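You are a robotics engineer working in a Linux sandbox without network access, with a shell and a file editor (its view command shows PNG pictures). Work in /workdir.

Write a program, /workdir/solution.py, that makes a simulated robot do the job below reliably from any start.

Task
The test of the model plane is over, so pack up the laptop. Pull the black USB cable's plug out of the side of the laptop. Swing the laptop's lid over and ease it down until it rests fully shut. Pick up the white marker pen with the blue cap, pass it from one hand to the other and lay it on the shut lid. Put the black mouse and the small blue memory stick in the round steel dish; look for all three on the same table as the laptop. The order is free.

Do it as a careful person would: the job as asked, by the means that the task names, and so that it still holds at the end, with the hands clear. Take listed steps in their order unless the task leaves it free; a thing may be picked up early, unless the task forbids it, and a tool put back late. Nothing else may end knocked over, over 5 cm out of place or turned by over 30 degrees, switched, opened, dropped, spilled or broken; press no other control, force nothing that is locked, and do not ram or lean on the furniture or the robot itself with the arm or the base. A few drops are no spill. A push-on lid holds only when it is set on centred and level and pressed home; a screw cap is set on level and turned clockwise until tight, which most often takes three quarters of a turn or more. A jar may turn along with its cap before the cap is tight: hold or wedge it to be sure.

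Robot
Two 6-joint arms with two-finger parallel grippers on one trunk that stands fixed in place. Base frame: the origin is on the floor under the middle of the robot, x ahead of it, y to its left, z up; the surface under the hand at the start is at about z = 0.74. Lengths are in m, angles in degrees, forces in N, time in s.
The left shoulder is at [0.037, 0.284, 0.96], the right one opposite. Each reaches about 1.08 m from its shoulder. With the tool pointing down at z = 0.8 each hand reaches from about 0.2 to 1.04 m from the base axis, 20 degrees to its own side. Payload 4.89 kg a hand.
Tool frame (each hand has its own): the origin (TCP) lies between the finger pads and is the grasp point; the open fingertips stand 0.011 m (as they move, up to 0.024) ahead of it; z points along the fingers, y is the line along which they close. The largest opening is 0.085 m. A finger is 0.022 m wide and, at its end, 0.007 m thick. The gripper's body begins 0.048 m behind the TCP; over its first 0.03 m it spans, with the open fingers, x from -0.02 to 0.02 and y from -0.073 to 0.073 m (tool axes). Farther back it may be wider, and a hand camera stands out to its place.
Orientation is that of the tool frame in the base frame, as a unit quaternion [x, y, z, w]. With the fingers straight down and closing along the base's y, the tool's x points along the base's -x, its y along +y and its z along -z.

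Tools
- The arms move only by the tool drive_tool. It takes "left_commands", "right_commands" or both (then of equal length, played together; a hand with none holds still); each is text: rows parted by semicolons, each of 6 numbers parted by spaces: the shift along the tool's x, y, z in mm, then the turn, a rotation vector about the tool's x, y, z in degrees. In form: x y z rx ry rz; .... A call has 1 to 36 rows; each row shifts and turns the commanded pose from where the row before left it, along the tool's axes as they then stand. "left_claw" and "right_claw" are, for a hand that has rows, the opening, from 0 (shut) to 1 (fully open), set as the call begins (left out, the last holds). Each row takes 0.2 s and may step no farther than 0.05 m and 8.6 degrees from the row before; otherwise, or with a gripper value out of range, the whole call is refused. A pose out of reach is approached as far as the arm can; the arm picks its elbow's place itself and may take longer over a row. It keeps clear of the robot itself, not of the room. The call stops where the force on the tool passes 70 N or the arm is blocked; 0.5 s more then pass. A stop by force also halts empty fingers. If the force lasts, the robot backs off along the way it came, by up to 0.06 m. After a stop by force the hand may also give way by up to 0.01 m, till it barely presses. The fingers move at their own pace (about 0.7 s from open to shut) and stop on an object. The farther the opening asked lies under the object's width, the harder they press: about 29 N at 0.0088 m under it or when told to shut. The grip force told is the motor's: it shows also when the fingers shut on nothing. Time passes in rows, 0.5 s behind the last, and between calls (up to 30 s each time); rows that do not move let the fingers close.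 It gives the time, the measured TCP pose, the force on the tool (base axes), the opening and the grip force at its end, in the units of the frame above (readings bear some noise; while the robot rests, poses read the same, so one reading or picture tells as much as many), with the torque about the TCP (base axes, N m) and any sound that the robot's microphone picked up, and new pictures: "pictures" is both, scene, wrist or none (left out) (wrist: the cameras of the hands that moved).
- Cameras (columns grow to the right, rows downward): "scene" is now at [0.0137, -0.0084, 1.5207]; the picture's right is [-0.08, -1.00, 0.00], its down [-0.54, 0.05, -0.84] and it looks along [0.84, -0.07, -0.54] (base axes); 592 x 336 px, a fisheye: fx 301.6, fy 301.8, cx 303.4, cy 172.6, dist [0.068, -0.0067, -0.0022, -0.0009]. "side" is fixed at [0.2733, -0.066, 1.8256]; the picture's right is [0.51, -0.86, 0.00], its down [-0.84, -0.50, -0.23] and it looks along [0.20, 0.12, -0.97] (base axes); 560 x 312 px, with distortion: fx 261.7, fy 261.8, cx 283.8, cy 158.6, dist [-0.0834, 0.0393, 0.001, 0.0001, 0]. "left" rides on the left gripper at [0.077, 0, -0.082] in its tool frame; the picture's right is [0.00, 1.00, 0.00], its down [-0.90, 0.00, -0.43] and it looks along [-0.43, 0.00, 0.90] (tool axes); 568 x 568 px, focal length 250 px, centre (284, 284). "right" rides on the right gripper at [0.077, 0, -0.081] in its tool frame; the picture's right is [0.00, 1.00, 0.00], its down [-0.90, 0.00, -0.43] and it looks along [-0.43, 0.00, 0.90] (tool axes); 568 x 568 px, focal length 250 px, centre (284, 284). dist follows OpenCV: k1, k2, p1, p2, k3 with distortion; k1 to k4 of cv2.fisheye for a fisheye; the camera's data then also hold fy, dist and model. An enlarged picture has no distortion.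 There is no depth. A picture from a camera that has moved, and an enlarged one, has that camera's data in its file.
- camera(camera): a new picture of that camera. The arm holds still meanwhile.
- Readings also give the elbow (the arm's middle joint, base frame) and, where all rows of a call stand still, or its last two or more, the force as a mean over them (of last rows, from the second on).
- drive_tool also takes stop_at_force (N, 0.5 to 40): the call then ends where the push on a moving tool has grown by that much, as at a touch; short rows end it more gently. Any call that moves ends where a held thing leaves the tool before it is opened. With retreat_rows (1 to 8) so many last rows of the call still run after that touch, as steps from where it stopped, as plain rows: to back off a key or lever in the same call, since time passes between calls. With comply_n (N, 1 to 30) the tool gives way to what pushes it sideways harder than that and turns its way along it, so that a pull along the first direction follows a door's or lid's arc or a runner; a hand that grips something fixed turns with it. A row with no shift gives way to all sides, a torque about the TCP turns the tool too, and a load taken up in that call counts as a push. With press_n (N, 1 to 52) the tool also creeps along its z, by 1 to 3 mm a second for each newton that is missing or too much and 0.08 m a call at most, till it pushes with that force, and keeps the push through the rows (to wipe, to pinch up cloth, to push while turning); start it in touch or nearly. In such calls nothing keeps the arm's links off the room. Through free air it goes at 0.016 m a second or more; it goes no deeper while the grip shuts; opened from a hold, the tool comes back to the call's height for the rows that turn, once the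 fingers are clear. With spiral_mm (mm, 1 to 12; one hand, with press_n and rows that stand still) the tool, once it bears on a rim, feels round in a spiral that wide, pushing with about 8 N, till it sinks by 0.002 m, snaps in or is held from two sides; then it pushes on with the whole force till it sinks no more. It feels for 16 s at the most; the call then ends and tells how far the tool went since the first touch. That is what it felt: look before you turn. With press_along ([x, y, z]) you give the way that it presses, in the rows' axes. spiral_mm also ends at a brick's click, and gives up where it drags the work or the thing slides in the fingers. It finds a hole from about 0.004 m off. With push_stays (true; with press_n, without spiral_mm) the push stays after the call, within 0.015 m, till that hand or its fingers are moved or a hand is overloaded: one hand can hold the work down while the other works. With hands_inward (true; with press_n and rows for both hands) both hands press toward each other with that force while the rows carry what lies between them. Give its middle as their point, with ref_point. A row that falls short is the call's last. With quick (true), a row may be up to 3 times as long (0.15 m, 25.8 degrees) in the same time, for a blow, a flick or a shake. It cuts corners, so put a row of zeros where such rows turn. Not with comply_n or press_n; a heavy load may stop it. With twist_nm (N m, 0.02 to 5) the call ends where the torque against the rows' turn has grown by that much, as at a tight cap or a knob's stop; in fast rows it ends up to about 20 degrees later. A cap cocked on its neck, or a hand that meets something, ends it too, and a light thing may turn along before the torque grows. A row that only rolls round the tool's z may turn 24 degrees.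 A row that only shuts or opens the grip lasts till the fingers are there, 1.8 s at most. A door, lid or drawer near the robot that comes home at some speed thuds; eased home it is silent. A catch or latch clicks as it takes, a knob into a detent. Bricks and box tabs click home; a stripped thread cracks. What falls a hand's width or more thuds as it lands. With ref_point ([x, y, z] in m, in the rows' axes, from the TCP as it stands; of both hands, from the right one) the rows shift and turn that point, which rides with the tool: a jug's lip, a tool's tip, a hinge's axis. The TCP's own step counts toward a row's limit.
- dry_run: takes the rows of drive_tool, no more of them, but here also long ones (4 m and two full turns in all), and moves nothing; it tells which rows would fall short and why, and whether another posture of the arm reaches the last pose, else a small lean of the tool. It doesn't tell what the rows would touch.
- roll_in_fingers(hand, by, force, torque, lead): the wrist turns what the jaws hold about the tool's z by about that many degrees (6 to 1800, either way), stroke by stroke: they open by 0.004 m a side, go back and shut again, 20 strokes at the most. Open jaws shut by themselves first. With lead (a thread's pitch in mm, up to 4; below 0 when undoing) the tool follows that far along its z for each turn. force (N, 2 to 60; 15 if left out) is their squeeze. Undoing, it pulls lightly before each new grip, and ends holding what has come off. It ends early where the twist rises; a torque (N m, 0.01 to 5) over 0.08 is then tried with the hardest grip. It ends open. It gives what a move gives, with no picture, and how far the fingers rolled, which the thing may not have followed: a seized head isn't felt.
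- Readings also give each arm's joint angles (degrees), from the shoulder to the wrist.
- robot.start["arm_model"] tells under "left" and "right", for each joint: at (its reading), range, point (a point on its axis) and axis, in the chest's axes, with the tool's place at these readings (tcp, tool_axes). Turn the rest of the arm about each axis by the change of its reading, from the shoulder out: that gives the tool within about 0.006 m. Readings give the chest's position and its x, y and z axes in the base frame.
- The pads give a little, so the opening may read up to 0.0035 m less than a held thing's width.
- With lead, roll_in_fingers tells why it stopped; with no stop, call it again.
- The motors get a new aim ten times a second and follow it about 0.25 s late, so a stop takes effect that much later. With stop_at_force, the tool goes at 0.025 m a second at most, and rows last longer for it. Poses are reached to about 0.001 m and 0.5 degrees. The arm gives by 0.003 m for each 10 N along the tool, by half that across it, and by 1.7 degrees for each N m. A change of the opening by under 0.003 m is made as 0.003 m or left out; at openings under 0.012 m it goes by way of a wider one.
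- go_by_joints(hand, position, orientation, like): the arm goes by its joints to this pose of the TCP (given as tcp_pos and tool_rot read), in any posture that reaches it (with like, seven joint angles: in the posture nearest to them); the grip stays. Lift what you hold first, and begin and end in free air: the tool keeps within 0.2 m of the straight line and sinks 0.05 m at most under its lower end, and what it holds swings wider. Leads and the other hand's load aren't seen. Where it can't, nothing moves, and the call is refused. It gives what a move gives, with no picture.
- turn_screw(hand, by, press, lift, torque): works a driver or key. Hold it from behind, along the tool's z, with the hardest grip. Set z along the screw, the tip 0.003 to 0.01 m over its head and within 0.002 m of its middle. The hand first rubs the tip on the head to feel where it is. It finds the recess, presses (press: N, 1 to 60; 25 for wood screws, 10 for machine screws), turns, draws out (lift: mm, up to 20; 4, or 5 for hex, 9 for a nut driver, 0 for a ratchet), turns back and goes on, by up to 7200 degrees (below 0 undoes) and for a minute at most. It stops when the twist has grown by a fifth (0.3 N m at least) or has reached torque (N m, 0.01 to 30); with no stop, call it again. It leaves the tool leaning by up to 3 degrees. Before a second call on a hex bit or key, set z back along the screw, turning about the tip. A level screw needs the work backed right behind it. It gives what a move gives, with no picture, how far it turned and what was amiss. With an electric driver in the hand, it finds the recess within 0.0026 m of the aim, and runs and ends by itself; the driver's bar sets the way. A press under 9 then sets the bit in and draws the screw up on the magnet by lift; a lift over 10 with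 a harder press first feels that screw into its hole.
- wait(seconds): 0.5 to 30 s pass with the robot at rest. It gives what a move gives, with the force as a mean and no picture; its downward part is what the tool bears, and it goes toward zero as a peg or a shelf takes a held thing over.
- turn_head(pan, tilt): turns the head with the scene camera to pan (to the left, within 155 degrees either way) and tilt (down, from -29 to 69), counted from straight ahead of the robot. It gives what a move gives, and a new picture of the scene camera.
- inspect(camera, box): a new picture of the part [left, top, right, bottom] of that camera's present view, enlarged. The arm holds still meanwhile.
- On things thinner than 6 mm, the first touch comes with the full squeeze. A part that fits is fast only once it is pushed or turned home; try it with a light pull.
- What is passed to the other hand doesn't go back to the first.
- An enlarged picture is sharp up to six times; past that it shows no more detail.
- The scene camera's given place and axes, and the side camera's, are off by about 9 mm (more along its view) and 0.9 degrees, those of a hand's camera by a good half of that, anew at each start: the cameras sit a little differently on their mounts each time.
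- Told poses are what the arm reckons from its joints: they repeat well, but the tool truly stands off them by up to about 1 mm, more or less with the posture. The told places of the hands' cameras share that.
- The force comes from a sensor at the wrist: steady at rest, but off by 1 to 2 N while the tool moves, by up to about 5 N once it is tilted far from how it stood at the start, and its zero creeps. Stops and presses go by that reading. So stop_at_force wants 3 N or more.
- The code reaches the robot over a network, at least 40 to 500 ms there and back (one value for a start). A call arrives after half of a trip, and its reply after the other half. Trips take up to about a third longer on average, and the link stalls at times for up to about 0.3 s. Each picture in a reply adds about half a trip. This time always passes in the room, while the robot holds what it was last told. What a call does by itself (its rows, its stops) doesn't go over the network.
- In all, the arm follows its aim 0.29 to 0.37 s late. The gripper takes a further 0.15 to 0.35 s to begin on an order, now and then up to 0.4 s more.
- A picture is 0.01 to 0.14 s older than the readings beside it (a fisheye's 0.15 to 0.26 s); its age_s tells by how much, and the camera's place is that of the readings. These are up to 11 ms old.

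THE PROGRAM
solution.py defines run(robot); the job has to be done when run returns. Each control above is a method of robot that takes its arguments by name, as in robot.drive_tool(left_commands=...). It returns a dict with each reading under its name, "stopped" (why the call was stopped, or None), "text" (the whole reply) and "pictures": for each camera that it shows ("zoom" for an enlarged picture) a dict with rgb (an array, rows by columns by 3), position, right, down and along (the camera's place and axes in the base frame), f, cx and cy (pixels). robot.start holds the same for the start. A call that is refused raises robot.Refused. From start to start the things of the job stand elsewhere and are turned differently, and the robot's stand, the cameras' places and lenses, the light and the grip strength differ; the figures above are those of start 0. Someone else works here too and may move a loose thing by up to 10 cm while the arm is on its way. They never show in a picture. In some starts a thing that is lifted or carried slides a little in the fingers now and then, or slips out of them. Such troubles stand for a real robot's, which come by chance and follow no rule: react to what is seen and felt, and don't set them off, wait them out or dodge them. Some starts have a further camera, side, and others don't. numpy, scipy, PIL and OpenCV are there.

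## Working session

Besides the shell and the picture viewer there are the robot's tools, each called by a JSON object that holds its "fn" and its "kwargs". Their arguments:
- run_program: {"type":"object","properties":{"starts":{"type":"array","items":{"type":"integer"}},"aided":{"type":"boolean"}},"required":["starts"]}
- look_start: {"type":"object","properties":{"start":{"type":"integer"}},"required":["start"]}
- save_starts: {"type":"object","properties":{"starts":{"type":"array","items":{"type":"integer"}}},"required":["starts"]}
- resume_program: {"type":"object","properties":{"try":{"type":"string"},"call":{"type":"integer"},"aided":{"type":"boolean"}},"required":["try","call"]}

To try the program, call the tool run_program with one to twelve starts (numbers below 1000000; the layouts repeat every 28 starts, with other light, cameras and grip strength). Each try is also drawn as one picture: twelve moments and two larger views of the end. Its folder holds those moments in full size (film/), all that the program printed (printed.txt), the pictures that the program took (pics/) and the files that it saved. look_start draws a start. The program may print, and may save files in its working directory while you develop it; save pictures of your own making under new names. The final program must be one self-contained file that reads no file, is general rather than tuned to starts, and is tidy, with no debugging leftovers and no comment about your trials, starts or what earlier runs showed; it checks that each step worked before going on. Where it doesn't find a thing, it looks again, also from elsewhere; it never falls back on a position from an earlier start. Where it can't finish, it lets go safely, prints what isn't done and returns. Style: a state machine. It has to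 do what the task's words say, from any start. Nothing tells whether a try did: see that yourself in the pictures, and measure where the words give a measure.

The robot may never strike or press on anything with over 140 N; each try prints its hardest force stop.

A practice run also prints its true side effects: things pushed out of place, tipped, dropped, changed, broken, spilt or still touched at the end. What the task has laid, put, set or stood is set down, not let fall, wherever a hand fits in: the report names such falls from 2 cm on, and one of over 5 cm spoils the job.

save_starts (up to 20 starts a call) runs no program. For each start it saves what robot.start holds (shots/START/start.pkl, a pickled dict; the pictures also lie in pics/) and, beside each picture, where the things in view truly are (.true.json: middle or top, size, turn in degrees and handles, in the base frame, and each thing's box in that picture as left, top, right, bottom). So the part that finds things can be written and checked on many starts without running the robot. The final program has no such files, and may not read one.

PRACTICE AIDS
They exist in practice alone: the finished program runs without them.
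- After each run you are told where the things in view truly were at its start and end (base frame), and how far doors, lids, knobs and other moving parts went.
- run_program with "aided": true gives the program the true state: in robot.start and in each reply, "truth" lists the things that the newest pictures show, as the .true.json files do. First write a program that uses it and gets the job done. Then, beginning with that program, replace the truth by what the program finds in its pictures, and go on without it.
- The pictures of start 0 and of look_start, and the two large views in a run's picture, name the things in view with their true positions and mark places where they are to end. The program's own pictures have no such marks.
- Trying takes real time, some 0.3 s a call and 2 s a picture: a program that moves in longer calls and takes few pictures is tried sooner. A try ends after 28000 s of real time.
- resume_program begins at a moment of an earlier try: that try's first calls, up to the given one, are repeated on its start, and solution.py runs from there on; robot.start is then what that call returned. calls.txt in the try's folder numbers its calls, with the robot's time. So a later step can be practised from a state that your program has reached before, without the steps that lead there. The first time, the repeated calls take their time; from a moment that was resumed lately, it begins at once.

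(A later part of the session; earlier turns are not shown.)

{"fn": "run_program", "kwargs": {"starts": [257,258,259,260,261,262,263], "aided": false}}

```text
start 257: the program ran to its end; ended at 580 s after 252 calls; force stops 0; side effects: none; picture: runs/038_start257/film.png
truly, at the start (base frame, m): large data plug middle [0.535, -0.094, 0.748], turned -2.0 degrees; laptop lid middle [0.615, 0.074, 0.859], turned to 108.1 degrees (shut 0.0, open 130.0); marker pen middle [0.47, 0.3, 0.749], turned -180.0 degrees; laptop middle [0.473, 0.079, 0.747], turned 88.0 degrees; wireless mouse middle [0.436, -0.191, 0.758], turned 69.0 degrees; dish top [0.91, -0.065, 0.754], turned 90.0 degrees; usb stick middle [0.4, -0.29, 0.744], turned 90.0 degrees; steel parts dish middle [0.91, -0.065, 0.761], turned 90.0 degrees; letter q key middle [0.526, 0.183, 0.756], slid to -0.0 (shut 0.0, open 0.001); two key middle [0.544, 0.172, 0.756], slid to -0.0 (shut 0.0, open 0.001); one key middle [0.545, 0.191, 0.756], slid to -0.0 (shut 0.0, open 0.001); letter w key middle [0.525, 0.164, 0.756], slid to -0.0 (shut 0.0, open 0.001); letter a key middle [0.507, 0.178, 0.756], slid to -0.0 (shut 0.0, open 0.001); tab key middle [0.527, 0.206, 0.756], slid to -0.0 (shut 0.0, open 0.001); three key middle [0.544, 0.154, 0.756], slid to -0.0 (shut 0.0, open 0.001); caps key middle [0.508, 0.204, 0.756], slid to -0.0 (shut 0.0, open 0.001)
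truly, at the end (base frame, m): large data plug middle [0.535, -0.118, 0.744], turned -4.0 degrees; laptop lid middle [0.473, 0.079, 0.76], turned to -0.0 degrees (shut 0.0, open 130.0); marker pen middle [0.473, 0.078, 0.772], turned 178.0 degrees; laptop middle [0.473, 0.079, 0.747], turned 88.0 degrees; wireless mouse middle [0.896, -0.054, 0.772], turned -142.0 degrees; dish top [0.91, -0.065, 0.754], turned 90.0 degrees; usb stick middle [0.929, -0.098, 0.758], turned -140.0 degrees; steel parts dish middle [0.91, -0.065, 0.761], turned 90.0 degrees; hot glue gun plug middle [0.422, 0.65, 0.818], turned 90.0 degrees; soldering station plug middle [0.422, 0.4, 0.818], turned 90.0 degrees; hot glue gun cord middle [0.494, 0.634, 0.748]; soldering iron middle [0.615, 0.52, 0.785], turned -180.0 degrees; rudder middle [0.715, -0.541, 0.834], turned to 0.0 degrees (shut 0.0, open 30.0); left aileron middle [0.507, -0.415, 0.768], turned to -0.0 degrees (shut 0.0, open 30.0); short flat screwdriver middle [0.412, -0.441, 0.747], turned 98.0 degrees; short cross-head screwdriver middle [0.422, -0.435, 0.747], turned 98.0 degrees
truly, parts that move: laptop lid turns from 0 (shut) to 130 (open) degrees: 108.1 at the start, -0 to 108.1 on the way, -0 at the end; letter q key slides from 0 (shut) to 1 (open) mm: -0 at the start, -0 to -0 on the way, -0 at the end; two key slides from 0 (shut) to 1 (open) mm: -0 at the start, -0 to -0 on the way, -0 at the end; one key slides from 0 (shut) to 1 (open) mm: -0 at the start, -0 to -0 on the way, -0 at the end; letter w key slides from 0 (shut) to 1 (open) mm: -0 at the start, -0 to -0 on the way, -0 at the end; letter a key slides from 0 (shut) to 1 (open) mm: -0 at the start, -0 to -0 on the way, -0 at the end; tab key slides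 from 0 (shut) to 1 (open) mm: -0 at the start, -0 to -0 on the way, -0 at the end; three key slides from 0 (shut) to 1 (open) mm: -0 at the start, -0 to -0 on the way, -0 at the end
FETCH: the marker slipped out of the left hand
The laptop is packed up.

start 258: the program ran to its end; ended at 510 s after 219 calls; force stops 0; side effects: none; picture: runs/038_start258/film.png
truly, at the start (base frame, m): large data plug middle [0.563, -0.067, 0.748], turned 0.0 degrees; laptop lid middle [0.637, 0.103, 0.859], turned to 108.0 degrees (shut 0.0, open 130.0); marker pen middle [0.468, 0.288, 0.749], turned -178.0 degrees; laptop middle [0.495, 0.103, 0.747], turned 90.0 degrees; wireless mouse middle [0.436, -0.191, 0.758], turned 69.0 degrees; dish top [0.935, -0.044, 0.754], turned 6.0 degrees; usb stick middle [0.4, -0.29, 0.744], turned 90.0 degrees; steel parts dish middle [0.935, -0.044, 0.761], turned 6.0 degrees; shift key middle [0.506, 0.225, 0.756], slid to -0.0 (shut 0.0, open 0.001); caps key middle [0.525, 0.23, 0.756], slid to -0.0 (shut 0.0, open 0.001); letter a key middle [0.525, 0.203, 0.756], slid to -0.0 (shut 0.0, open 0.001); soldering station plug middle [0.422, 0.4, 0.818], turned 90.0 degrees; letter z key middle [0.506, 0.194, 0.756], slid to -0.0 (shut 0.0, open 0.001); fn key middle [0.485, 0.215, 0.756], slid to -0.0 (shut 0.0, open 0.001); tab key middle [0.544, 0.233, 0.756], slid to -0.0 (shut 0.0, open 0.001); letter q key middle [0.544, 0.209, 0.756], slid to -0.0 (shut 0.0, open 0.001)
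truly, at the end (base frame, m): large data plug middle [0.565, -0.102, 0.746], turned -8.0 degrees; laptop lid middle [0.495, 0.104, 0.76], turned to -0.0 degrees (shut 0.0, open 130.0); marker pen middle [0.497, 0.104, 0.772], turned 0.0 degrees; laptop middle [0.495, 0.104, 0.747], turned 90.0 degrees; wireless mouse middle [0.923, -0.033, 0.772], turned -140.0 degrees; dish top [0.935, -0.044, 0.754], turned 6.0 degrees; usb stick middle [0.953, -0.075, 0.758], turned -140.0 degrees; steel parts dish middle [0.935, -0.044, 0.761], turned 6.0 degrees; soldering station plug middle [0.422, 0.4, 0.818], turned 90.0 degrees; hot glue gun cord middle [0.494, 0.634, 0.748]; soldering iron middle [0.615, 0.52, 0.785], turned -180.0 degrees; left aileron middle [0.507, -0.415, 0.768], turned to -0.0 degrees (shut 0.0, open 30.0); rudder middle [0.715, -0.541, 0.834], turned to 0.0 degrees (shut 0.0, open 30.0); short flat screwdriver middle [0.412, -0.441, 0.747], turned 98.0 degrees; short cross-head screwdriver middle [0.422, -0.435, 0.747], turned 98.0 degrees; narrow flat screwdriver middle [0.432, -0.426, 0.748], turned 98.0 degrees
truly, parts that move: laptop lid turns from 0 (shut) to 130 (open) degrees: 108 at the start, -0 to 108 on the way, -0 at the end; shift key slides from 0 (shut) to 1 (open) mm: -0 at the start, -0 to -0 on the way, -0 at the end; caps key slides from 0 (shut) to 1 (open) mm: -0 at the start, -0 to -0 on the way, -0 at the end; letter a key slides from 0 (shut) to 1 (open) mm: -0 at the start, -0 to -0 on the way, -0 at the end; letter z key slides from 0 (shut) to 1 (open) mm: -0 at the start, -0 to -0 on the way, -0 at the end; fn key slides from 0 (shut) to 1 (open) mm: -0 at the start, -0 to -0 on the way, -0 at the end; tab key slides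 from 0 (shut) to 1 (open) mm: -0 at the start, -0 to -0 on the way, -0 at the end; letter q key slides from 0 (shut) to 1 (open) mm: -0 at the start, -0 to -0 on the way, -0 at the end
The laptop is packed up.

start 259: the program ran to its end; ended at 462 s after 217 calls; force stops 0; side effects: none; picture: runs/038_start259/film.png
truly, at the start (base frame, m): large data plug middle [0.614, -0.117, 0.748], turned 0.0 degrees; laptop lid middle [0.687, 0.054, 0.859], turned to 108.0 degrees (shut 0.0, open 130.0); marker pen middle [0.52, 0.25, 0.749], turned -180.0 degrees; laptop middle [0.545, 0.054, 0.747], turned 90.0 degrees; wireless mouse middle [0.486, -0.24, 0.758], turned 69.0 degrees; dish top [0.978, -0.107, 0.754], turned -94.0 degrees; usb stick middle [0.45, -0.34, 0.744], turned 90.0 degrees; steel parts dish middle [0.978, -0.107, 0.761], turned -94.0 degrees; menu key middle [0.535, 0.146, 0.756], slid to -0.0 (shut 0.0, open 0.001); alt key middle [0.535, 0.127, 0.756], slid to -0.0 (shut 0.0, open 0.001); letter z key middle [0.556, 0.144, 0.756], slid to -0.0 (shut 0.0, open 0.001); letter x key middle [0.556, 0.125, 0.756], slid to -0.0 (shut 0.0, open 0.001); fn key middle [0.535, 0.165, 0.756], slid to -0.0 (shut 0.0, open 0.001); letter s key middle [0.575, 0.135, 0.756], slid to -0.0 (shut 0.0, open 0.001); letter c key middle [0.556, 0.106, 0.756], slid to -0.0 (shut 0.0, open 0.001); letter a key middle [0.575, 0.154, 0.756], slid to -0.0 (shut 0.0, open 0.001)
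truly, at the end (base frame, m): large data plug middle [0.615, -0.152, 0.746], turned -8.0 degrees; laptop lid middle [0.545, 0.054, 0.76], turned to -0.0 degrees (shut 0.0, open 130.0); marker pen middle [0.546, 0.05, 0.77], turned -178.0 degrees; laptop middle [0.545, 0.054, 0.747], turned 90.0 degrees; wireless mouse middle [0.963, -0.096, 0.772], turned 34.0 degrees; dish top [0.978, -0.107, 0.754], turned -94.0 degrees; usb stick middle [0.994, -0.14, 0.758], turned 36.0 degrees; steel parts dish middle [0.978, -0.107, 0.761], turned -94.0 degrees; short flat screwdriver middle [0.462, -0.491, 0.747], turned 98.0 degrees; soldering station plug middle [0.472, 0.35, 0.818], turned 90.0 degrees; long cross-head screwdriver middle [0.449, -0.483, 0.748], turned 98.0 degrees; short cross-head screwdriver middle [0.472, -0.485, 0.747], turned 98.0 degrees; hot glue gun cord middle [0.544, 0.585, 0.748]; narrow flat screwdriver middle [0.482, -0.475, 0.748], turned 98.0 degrees; left aileron middle [0.557, -0.465, 0.768], turned to -0.0 degrees (shut 0.0, open 30.0); wide flat screwdriver middle [0.494, -0.474, 0.748], turned 98.0 degrees
truly, parts that move: laptop lid turns from 0 (shut) to 130 (open) degrees: 108 at the start, -0 to 108 on the way, -0 at the end; menu key slides from 0 (shut) to 1 (open) mm: -0 at the start, -0 to -0 on the way, -0 at the end; alt key slides from 0 (shut) to 1 (open) mm: -0 at the start, -0 to -0 on the way, -0 at the end; letter z key slides from 0 (shut) to 1 (open) mm: -0 at the start, -0 to -0 on the way, -0 at the end; letter x key slides from 0 (shut) to 1 (open) mm: -0 at the start, -0 to -0 on the way, -0 at the end; fn key slides from 0 (shut) to 1 (open) mm: -0 at the start, -0 to -0 on the way, -0 at the end; letter s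 key slides from 0 (shut) to 1 (open) mm: -0 at the start, -0 to -0 on the way, -0 at the end; letter c key slides from 0 (shut) to 1 (open) mm: -0 at the start, -0 to -0 on the way, -0 at the end
The laptop is packed up.

start 260: the program ran to its end; ended at 469 s after 217 calls; force stops 0; side effects: none; picture: runs/038_start260/film.png
truly, at the start (base frame, m): large data plug middle [0.613, -0.067, 0.748], turned 0.0 degrees; laptop lid middle [0.687, 0.103, 0.859], turned to 108.0 degrees (shut 0.0, open 130.0); marker pen middle [0.61, 0.307, 0.749], turned -10.0 degrees; laptop middle [0.545, 0.103, 0.747], turned 90.0 degrees; wireless mouse middle [0.486, -0.191, 0.758], turned 69.0 degrees; dish top [1.037, -0.05, 0.754], turned 171.0 degrees; usb stick middle [0.45, -0.29, 0.744], turned 90.0 degrees; steel parts dish middle [1.037, -0.05, 0.761], turned 171.0 degrees; right mouse button middle [0.504, -0.172, 0.764], slid to -0.0 (shut 0.0, open 0.001); small data plug middle [0.662, -0.229, 0.754], turned -159.0 degrees; one key middle [0.613, 0.218, 0.756], slid to -0.0 (shut 0.0, open 0.001); usb data cable middle [0.595, -0.166, 0.746]; esc key middle [0.613, 0.237, 0.756], slid to -0.0 (shut 0.0, open 0.001); tab key middle [0.594, 0.233, 0.756], slid to -0.0 (shut 0.0, open 0.001); letter q key middle [0.594, 0.209, 0.756], slid to -0.0 (shut 0.0, open 0.001); two key middle [0.613, 0.2, 0.756], slid to -0.0 (shut 0.0, open 0.001)
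truly, at the end (base frame, m): large data plug middle [0.616, -0.102, 0.746], turned -8.0 degrees; laptop lid middle [0.545, 0.104, 0.76], turned to -0.0 degrees (shut 0.0, open 130.0); marker pen middle [0.546, 0.111, 0.772], turned 0.0 degrees; laptop middle [0.545, 0.104, 0.747], turned 90.0 degrees; wireless mouse middle [1.036, -0.07, 0.772], turned 35.0 degrees; dish top [1.037, -0.05, 0.754], turned 171.0 degrees; usb stick middle [1.009, -0.024, 0.758], turned 37.0 degrees; steel parts dish middle [1.037, -0.05, 0.761], turned 171.0 degrees; soldering station plug middle [0.472, 0.4, 0.818], turned 90.0 degrees; hot glue gun cord middle [0.544, 0.634, 0.748]; short flat screwdriver middle [0.462, -0.441, 0.747], turned 98.0 degrees; long cross-head screwdriver middle [0.449, -0.433, 0.748], turned 98.0 degrees; short cross-head screwdriver middle [0.472, -0.435, 0.747], turned 98.0 degrees; narrow flat screwdriver middle [0.482, -0.426, 0.748], turned 98.0 degrees; wide flat screwdriver middle [0.494, -0.424, 0.748], turned 98.0 degrees; left aileron middle [0.557, -0.415, 0.768], turned to -0.0 degrees (shut 0.0, open 30.0)
truly, parts that move: laptop lid turns from 0 (shut) to 130 (open) degrees: 108 at the start, -0 to 108 on the way, -0 at the end; right mouse button slides from 0 (shut) to 1 (open) mm: -0 at the start, -0 to -0 on the way, -0 at the end; one key slides from 0 (shut) to 1 (open) mm: -0 at the start, -0 to -0 on the way, -0 at the end; esc key slides from 0 (shut) to 1 (open) mm: -0 at the start, -0 to -0 on the way, -0 at the end; tab key slides from 0 (shut) to 1 (open) mm: -0 at the start, -0 to -0 on the way, -0 at the end; letter q key slides from 0 (shut) to 1 (open) mm: -0 at the start, -0 to -0 on the way, -0 at the end; two key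 slides from 0 (shut) to 1 (open) mm: -0 at the start, -0 to -0 on the way, -0 at the end; mouse wheel turns from 0 (shut) to 360 (open) degrees: -0 at the start, -0 to -0 on the way, -0 at the end
The laptop is packed up.

start 261: the program ran to its end; ended at 667 s after 286 calls; force stops 0; side effects: none; picture: runs/038_start261/film.png
truly, at the start (base frame, m): large data plug middle [0.613, -0.067, 0.748], turned 0.0 degrees; laptop lid middle [0.687, 0.103, 0.859], turned to 108.0 degrees (shut 0.0, open 130.0); marker pen middle [0.533, 0.31, 0.749], turned 178.0 degrees; laptop middle [0.545, 0.103, 0.747], turned 90.0 degrees; wireless mouse middle [0.486, -0.191, 0.758], turned 69.0 degrees; dish top [1.022, -0.052, 0.754], turned -87.0 degrees; usb stick middle [0.45, -0.29, 0.744], turned 90.0 degrees; steel parts dish middle [1.022, -0.052, 0.761], turned -87.0 degrees; one key middle [0.613, 0.218, 0.756], slid to -0.0 (shut 0.0, open 0.001); two key middle [0.613, 0.2, 0.756], slid to -0.0 (shut 0.0, open 0.001); letter q key middle [0.594, 0.209, 0.756], slid to -0.0 (shut 0.0, open 0.001); esc key middle [0.613, 0.237, 0.756], slid to -0.0 (shut 0.0, open 0.001); tab key middle [0.594, 0.233, 0.756], slid to -0.0 (shut 0.0, open 0.001); letter w key middle [0.594, 0.19, 0.756], slid to -0.0 (shut 0.0, open 0.001); three key middle [0.613, 0.181, 0.756], slid to -0.0 (shut 0.0, open 0.001); letter a key middle [0.575, 0.203, 0.756], slid to -0.0 (shut 0.0, open 0.001)
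truly, at the end (base frame, m): large data plug middle [0.615, -0.101, 0.746], turned -7.0 degrees; laptop lid middle [0.545, 0.104, 0.76], turned to -0.0 degrees (shut 0.0, open 130.0); marker pen middle [0.545, 0.097, 0.77], turned -179.0 degrees; laptop middle [0.545, 0.104, 0.747], turned 90.0 degrees; wireless mouse middle [1.006, -0.045, 0.772], turned 37.0 degrees; dish top [1.022, -0.052, 0.754], turned -87.0 degrees; usb stick middle [1.04, -0.084, 0.758], turned 37.0 degrees; steel parts dish middle [1.022, -0.052, 0.761], turned -87.0 degrees; hot glue gun plug middle [0.472, 0.65, 0.818], turned 90.0 degrees; soldering station plug middle [0.472, 0.4, 0.818], turned 90.0 degrees; hot glue gun cord middle [0.544, 0.634, 0.748]; short flat screwdriver middle [0.462, -0.441, 0.747], turned 98.0 degrees; long cross-head screwdriver middle [0.449, -0.433, 0.748], turned 98.0 degrees; short cross-head screwdriver middle [0.472, -0.435, 0.747], turned 98.0 degrees; narrow flat screwdriver middle [0.482, -0.426, 0.748], turned 98.0 degrees; wide flat screwdriver middle [0.494, -0.424, 0.748], turned 98.0 degrees
truly, parts that move: laptop lid turns from 0 (shut) to 130 (open) degrees: 108 at the start, -0 to 108 on the way, -0 at the end; one key slides from 0 (shut) to 1 (open) mm: -0 at the start, -0 to -0 on the way, -0 at the end; two key slides from 0 (shut) to 1 (open) mm: -0 at the start, -0 to -0 on the way, -0 at the end; letter q key slides from 0 (shut) to 1 (open) mm: -0 at the start, -0 to -0 on the way, -0 at the end; esc key slides from 0 (shut) to 1 (open) mm: -0 at the start, -0 to -0 on the way, -0 at the end; tab key slides from 0 (shut) to 1 (open) mm: -0 at the start, -0 to -0 on the way, -0 at the end; letter w key slides from 0 (shut) to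 1 (open) mm: -0 at the start, -0 to -0 on the way, -0 at the end; three key slides from 0 (shut) to 1 (open) mm: -0 at the start, -0 to -0 on the way, -0 at the end
GRASP: the memory stick no longer lies where it was
FETCH: the mouse slipped out of the right hand
The laptop is packed up.

start 262: the program ran to its end; ended at 484 s after 217 calls; force stops 0; side effects: none; picture: runs/038_start262/film.png
truly, at the start (base frame, m): large data plug middle [0.546, -0.103, 0.748], turned 7.0 degrees; laptop lid middle [0.597, 0.075, 0.859], turned to 108.1 degrees (shut 0.0, open 130.0); marker pen middle [0.45, 0.434, 0.749], turned -94.0 degrees; laptop middle [0.456, 0.057, 0.747], turned 97.0 degrees; wireless mouse middle [0.436, -0.24, 0.758], turned 69.0 degrees; dish top [0.959, -0.116, 0.754], turned -97.0 degrees; usb stick middle [0.4, -0.34, 0.744], turned 90.0 degrees; steel parts dish middle [0.959, -0.116, 0.761], turned -97.0 degrees; soldering station plug middle [0.422, 0.35, 0.818], turned 90.0 degrees; small data plug middle [0.612, -0.278, 0.754], turned -159.0 degrees; cross servo horn middle [0.57, -0.258, 0.742], turned 112.0 degrees; right mouse button middle [0.454, -0.222, 0.764], slid to -0.0 (shut 0.0, open 0.001); esc key middle [0.506, 0.199, 0.756], slid to -0.0 (shut 0.0, open 0.001); cross servo horn middle [0.599, -0.232, 0.742], turned 130.0 degrees; one key middle [0.509, 0.18, 0.756], slid to -0.0 (shut 0.0, open 0.001); servo power cable middle [0.521, -0.222, 0.746]
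truly, at the end (base frame, m): large data plug middle [0.552, -0.14, 0.745], turned -2.0 degrees; laptop lid middle [0.456, 0.056, 0.76], turned to -0.0 degrees (shut 0.0, open 130.0); marker pen middle [0.454, 0.063, 0.77], turned -175.0 degrees; laptop middle [0.456, 0.056, 0.747], turned 97.0 degrees; wireless mouse middle [0.948, -0.103, 0.772], turned -145.0 degrees; dish top [0.959, -0.116, 0.754], turned -97.0 degrees; usb stick middle [0.977, -0.149, 0.758], turned 34.0 degrees; steel parts dish middle [0.959, -0.116, 0.761], turned -97.0 degrees; hot glue gun plug middle [0.422, 0.6, 0.818], turned 90.0 degrees; hot glue gun cord middle [0.494, 0.585, 0.748]; left aileron middle [0.507, -0.465, 0.768], turned to -0.0 degrees (shut 0.0, open 30.0); soldering station plug middle [0.422, 0.35, 0.818], turned 90.0 degrees; short flat screwdriver middle [0.412, -0.491, 0.747], turned 98.0 degrees; short cross-head screwdriver middle [0.422, -0.485, 0.747], turned 98.0 degrees; wide flat screwdriver middle [0.444, -0.474, 0.748], turned 98.0 degrees; narrow flat screwdriver middle [0.432, -0.475, 0.748], turned 98.0 degrees
truly, parts that move: laptop lid turns from 0 (shut) to 130 (open) degrees: 108.1 at the start, -0 to 108.1 on the way, -0 at the end; right mouse button slides from 0 (shut) to 1 (open) mm: -0 at the start, -0 to -0 on the way, -0 at the end; esc key slides from 0 (shut) to 1 (open) mm: -0 at the start, -0 to -0 on the way, -0 at the end; one key slides from 0 (shut) to 1 (open) mm: -0 at the start, -0 to -0 on the way, -0 at the end; left aileron turns from 0 (shut) to 30 (open) degrees: -0 at the start, -0 to -0 on the way, -0 at the end; rudder turns from 0 (shut) to 30 (open) degrees: 0 at the start, 0 to 0 on the way, 0 at the end; multimeter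 dial turns from -60 (shut) to 60 (open) degrees: -60 at the start, -60 to -60 on the way, -60 at the end; space key slides from 0 (shut) to 1 (open) mm: -0 at the start, -0 to -0 on the way, -0 at the end
The laptop is packed up.

start 263: the program ran to its end; ended at 496 s after 223 calls; force stops 0; side effects: none; picture: runs/038_start263/film.png
truly, at the start (base frame, m): large data plug middle [0.512, -0.073, 0.748], turned 4.0 degrees; laptop lid middle [0.575, 0.102, 0.859], turned to 108.1 degrees (shut 0.0, open 130.0); marker pen middle [0.388, 0.31, 0.749], turned -13.0 degrees; laptop middle [0.433, 0.093, 0.747], turned 94.0 degrees; wireless mouse middle [0.386, -0.191, 0.758], turned 69.0 degrees; dish top [0.994, -0.068, 0.754], turned 105.0 degrees; usb stick middle [0.35, -0.29, 0.744], turned 90.0 degrees; steel parts dish middle [0.994, -0.068, 0.761], turned 105.0 degrees; soldering station plug middle [0.372, 0.4, 0.818], turned 90.0 degrees; esc key middle [0.492, 0.231, 0.756], slid to -0.0 (shut 0.0, open 0.001); one key middle [0.493, 0.212, 0.756], slid to -0.0 (shut 0.0, open 0.001); tab key middle [0.474, 0.225, 0.756], slid to -0.0 (shut 0.0, open 0.001); soldering station middle [0.535, 0.4, 0.786], turned 90.0 degrees; two key middle [0.495, 0.193, 0.756], slid to -0.0 (shut 0.0, open 0.001); letter q key middle [0.475, 0.201, 0.756], slid to -0.0 (shut 0.0, open 0.001); caps key middle [0.455, 0.221, 0.756], slid to -0.0 (shut 0.0, open 0.001)
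truly, at the end (base frame, m): large data plug middle [0.516, -0.106, 0.746], turned -5.0 degrees; laptop lid middle [0.433, 0.093, 0.76], turned to -0.0 degrees (shut 0.0, open 130.0); marker pen middle [0.434, 0.089, 0.77], turned -175.0 degrees; laptop middle [0.433, 0.093, 0.747], turned 94.0 degrees; wireless mouse middle [0.981, -0.056, 0.772], turned -143.0 degrees; dish top [0.994, -0.068, 0.754], turned 105.0 degrees; usb stick middle [1.011, -0.098, 0.758], turned -143.0 degrees; steel parts dish middle [0.994, -0.068, 0.761], turned 105.0 degrees; hot glue gun plug middle [0.372, 0.65, 0.818], turned 90.0 degrees; soldering station plug middle [0.372, 0.4, 0.818], turned 90.0 degrees; rudder middle [0.665, -0.541, 0.834], turned to 0.0 degrees (shut 0.0, open 30.0); soldering iron middle [0.565, 0.52, 0.785], turned -180.0 degrees; hot glue gun cord middle [0.444, 0.634, 0.748]; left elevator middle [0.583, -0.571, 0.76], turned to -0.0 degrees (shut 0.0, open 30.0); soldering iron stand middle [0.54, 0.52, 0.77], turned 90.0 degrees; soldering station middle [0.535, 0.4, 0.786], turned 90.0 degrees
truly, parts that move: laptop lid turns from 0 (shut) to 130 (open) degrees: 108.1 at the start, -0 to 108.1 on the way, -0 at the end; esc key slides from 0 (shut) to 1 (open) mm: -0 at the start, -0 to -0 on the way, -0 at the end; one key slides from 0 (shut) to 1 (open) mm: -0 at the start, -0 to -0 on the way, -0 at the end; tab key slides from 0 (shut) to 1 (open) mm: -0 at the start, -0 to -0 on the way, -0 at the end; two key slides from 0 (shut) to 1 (open) mm: -0 at the start, -0 to -0 on the way, -0 at the end; letter q key slides from 0 (shut) to 1 (open) mm: -0 at the start, -0 to -0 on the way, -0 at the end; caps key slides from 0 (shut) to 1 (open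) mm: -0 at the start, -0 to -0 on the way, -0 at the end; rudder turns from 0 (shut) to 30 (open) degrees: 0 at the start, 0 to 0 on the way, 0 at the end
The laptop is packed up.
```

```bash
cd /workdir; md5sum solution.py; grep -v "packed up" runs/03[4578]_start*/printed.txt | sed 's#runs/##;s#/printed.txt##'; cd dev; python3 t43.py 038_start261 1.022 -0.052 2 038_start257 0.535 -0.11 2
```

```text
e88638753ae5fd39b7bc2f4521009da9  solution.py
034_start237:FETCH: the marker slipped out of the left hand
034_start240:GRASP: the memory stick no longer lies where it was
034_start241:FETCH: the marker slipped out of the left hand
034_start242:GRASP: the marker no longer lies where it was
035_start243:GRASP: the memory stick no longer lies where it was
035_start245:GRASP: the marker no longer lies where it was
035_start247:GRASP: the marker no longer lies where it was
035_start248:LIFT: the marker slipped out of the left hand
037_start250:GRASP: the memory stick no longer lies where it was
037_start254:GRASP: the memory stick no longer lies where it was
038_start257:FETCH: the marker slipped out of the left hand
038_start261:GRASP: the memory stick no longer lies where it was
038_start261:FETCH: the mouse slipped out of the right hand
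```

View /workdir/runs/038_start261/film.png

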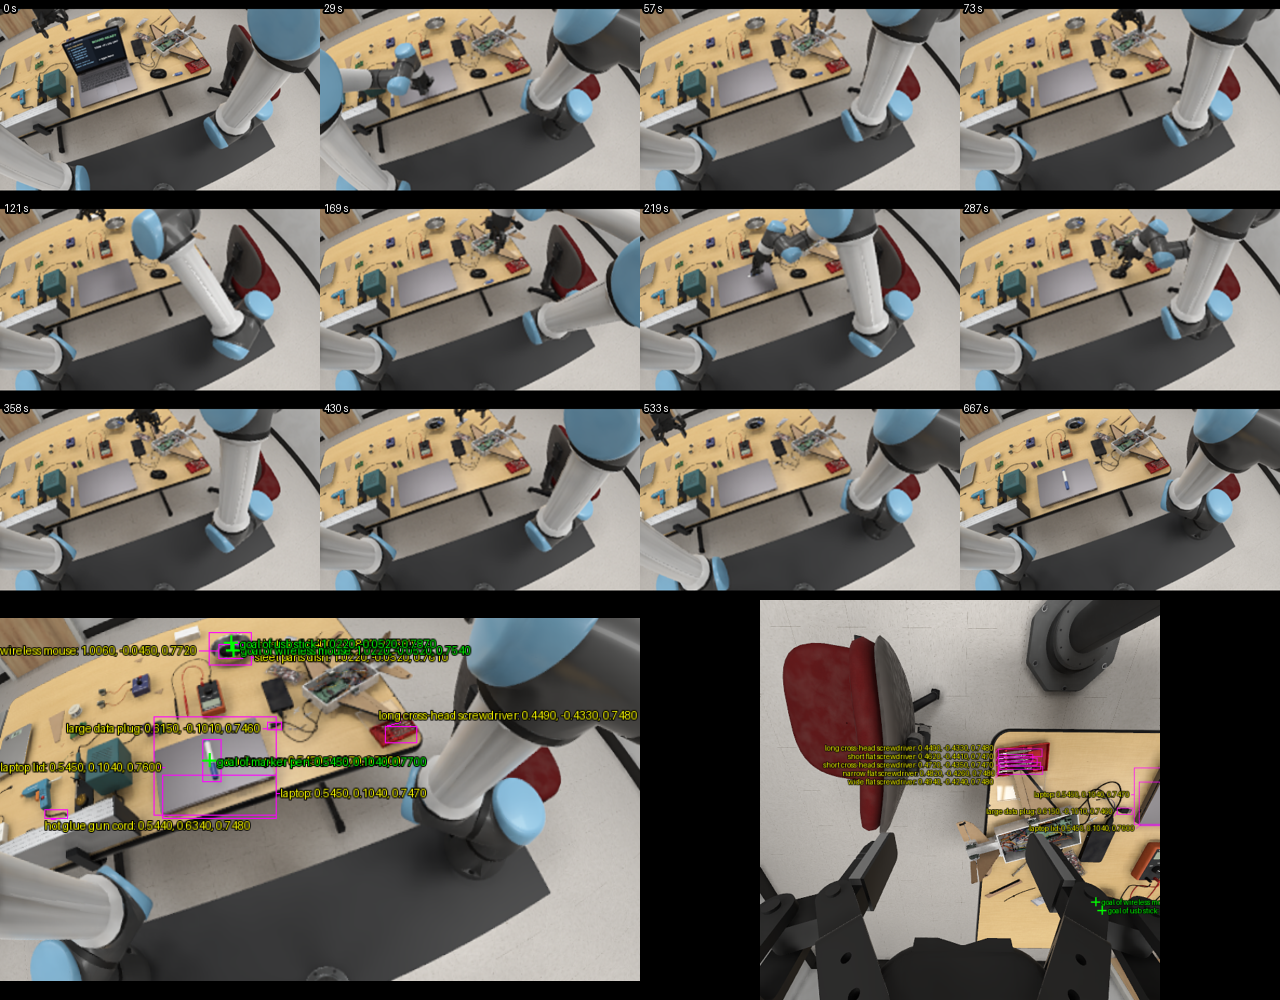

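View /workdir/dev/v/a.png

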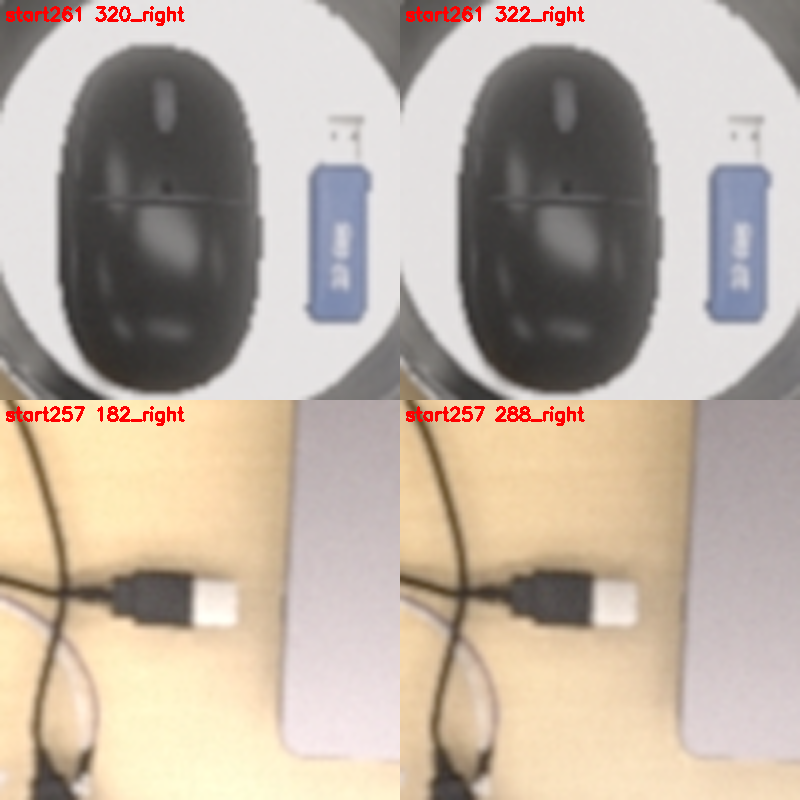

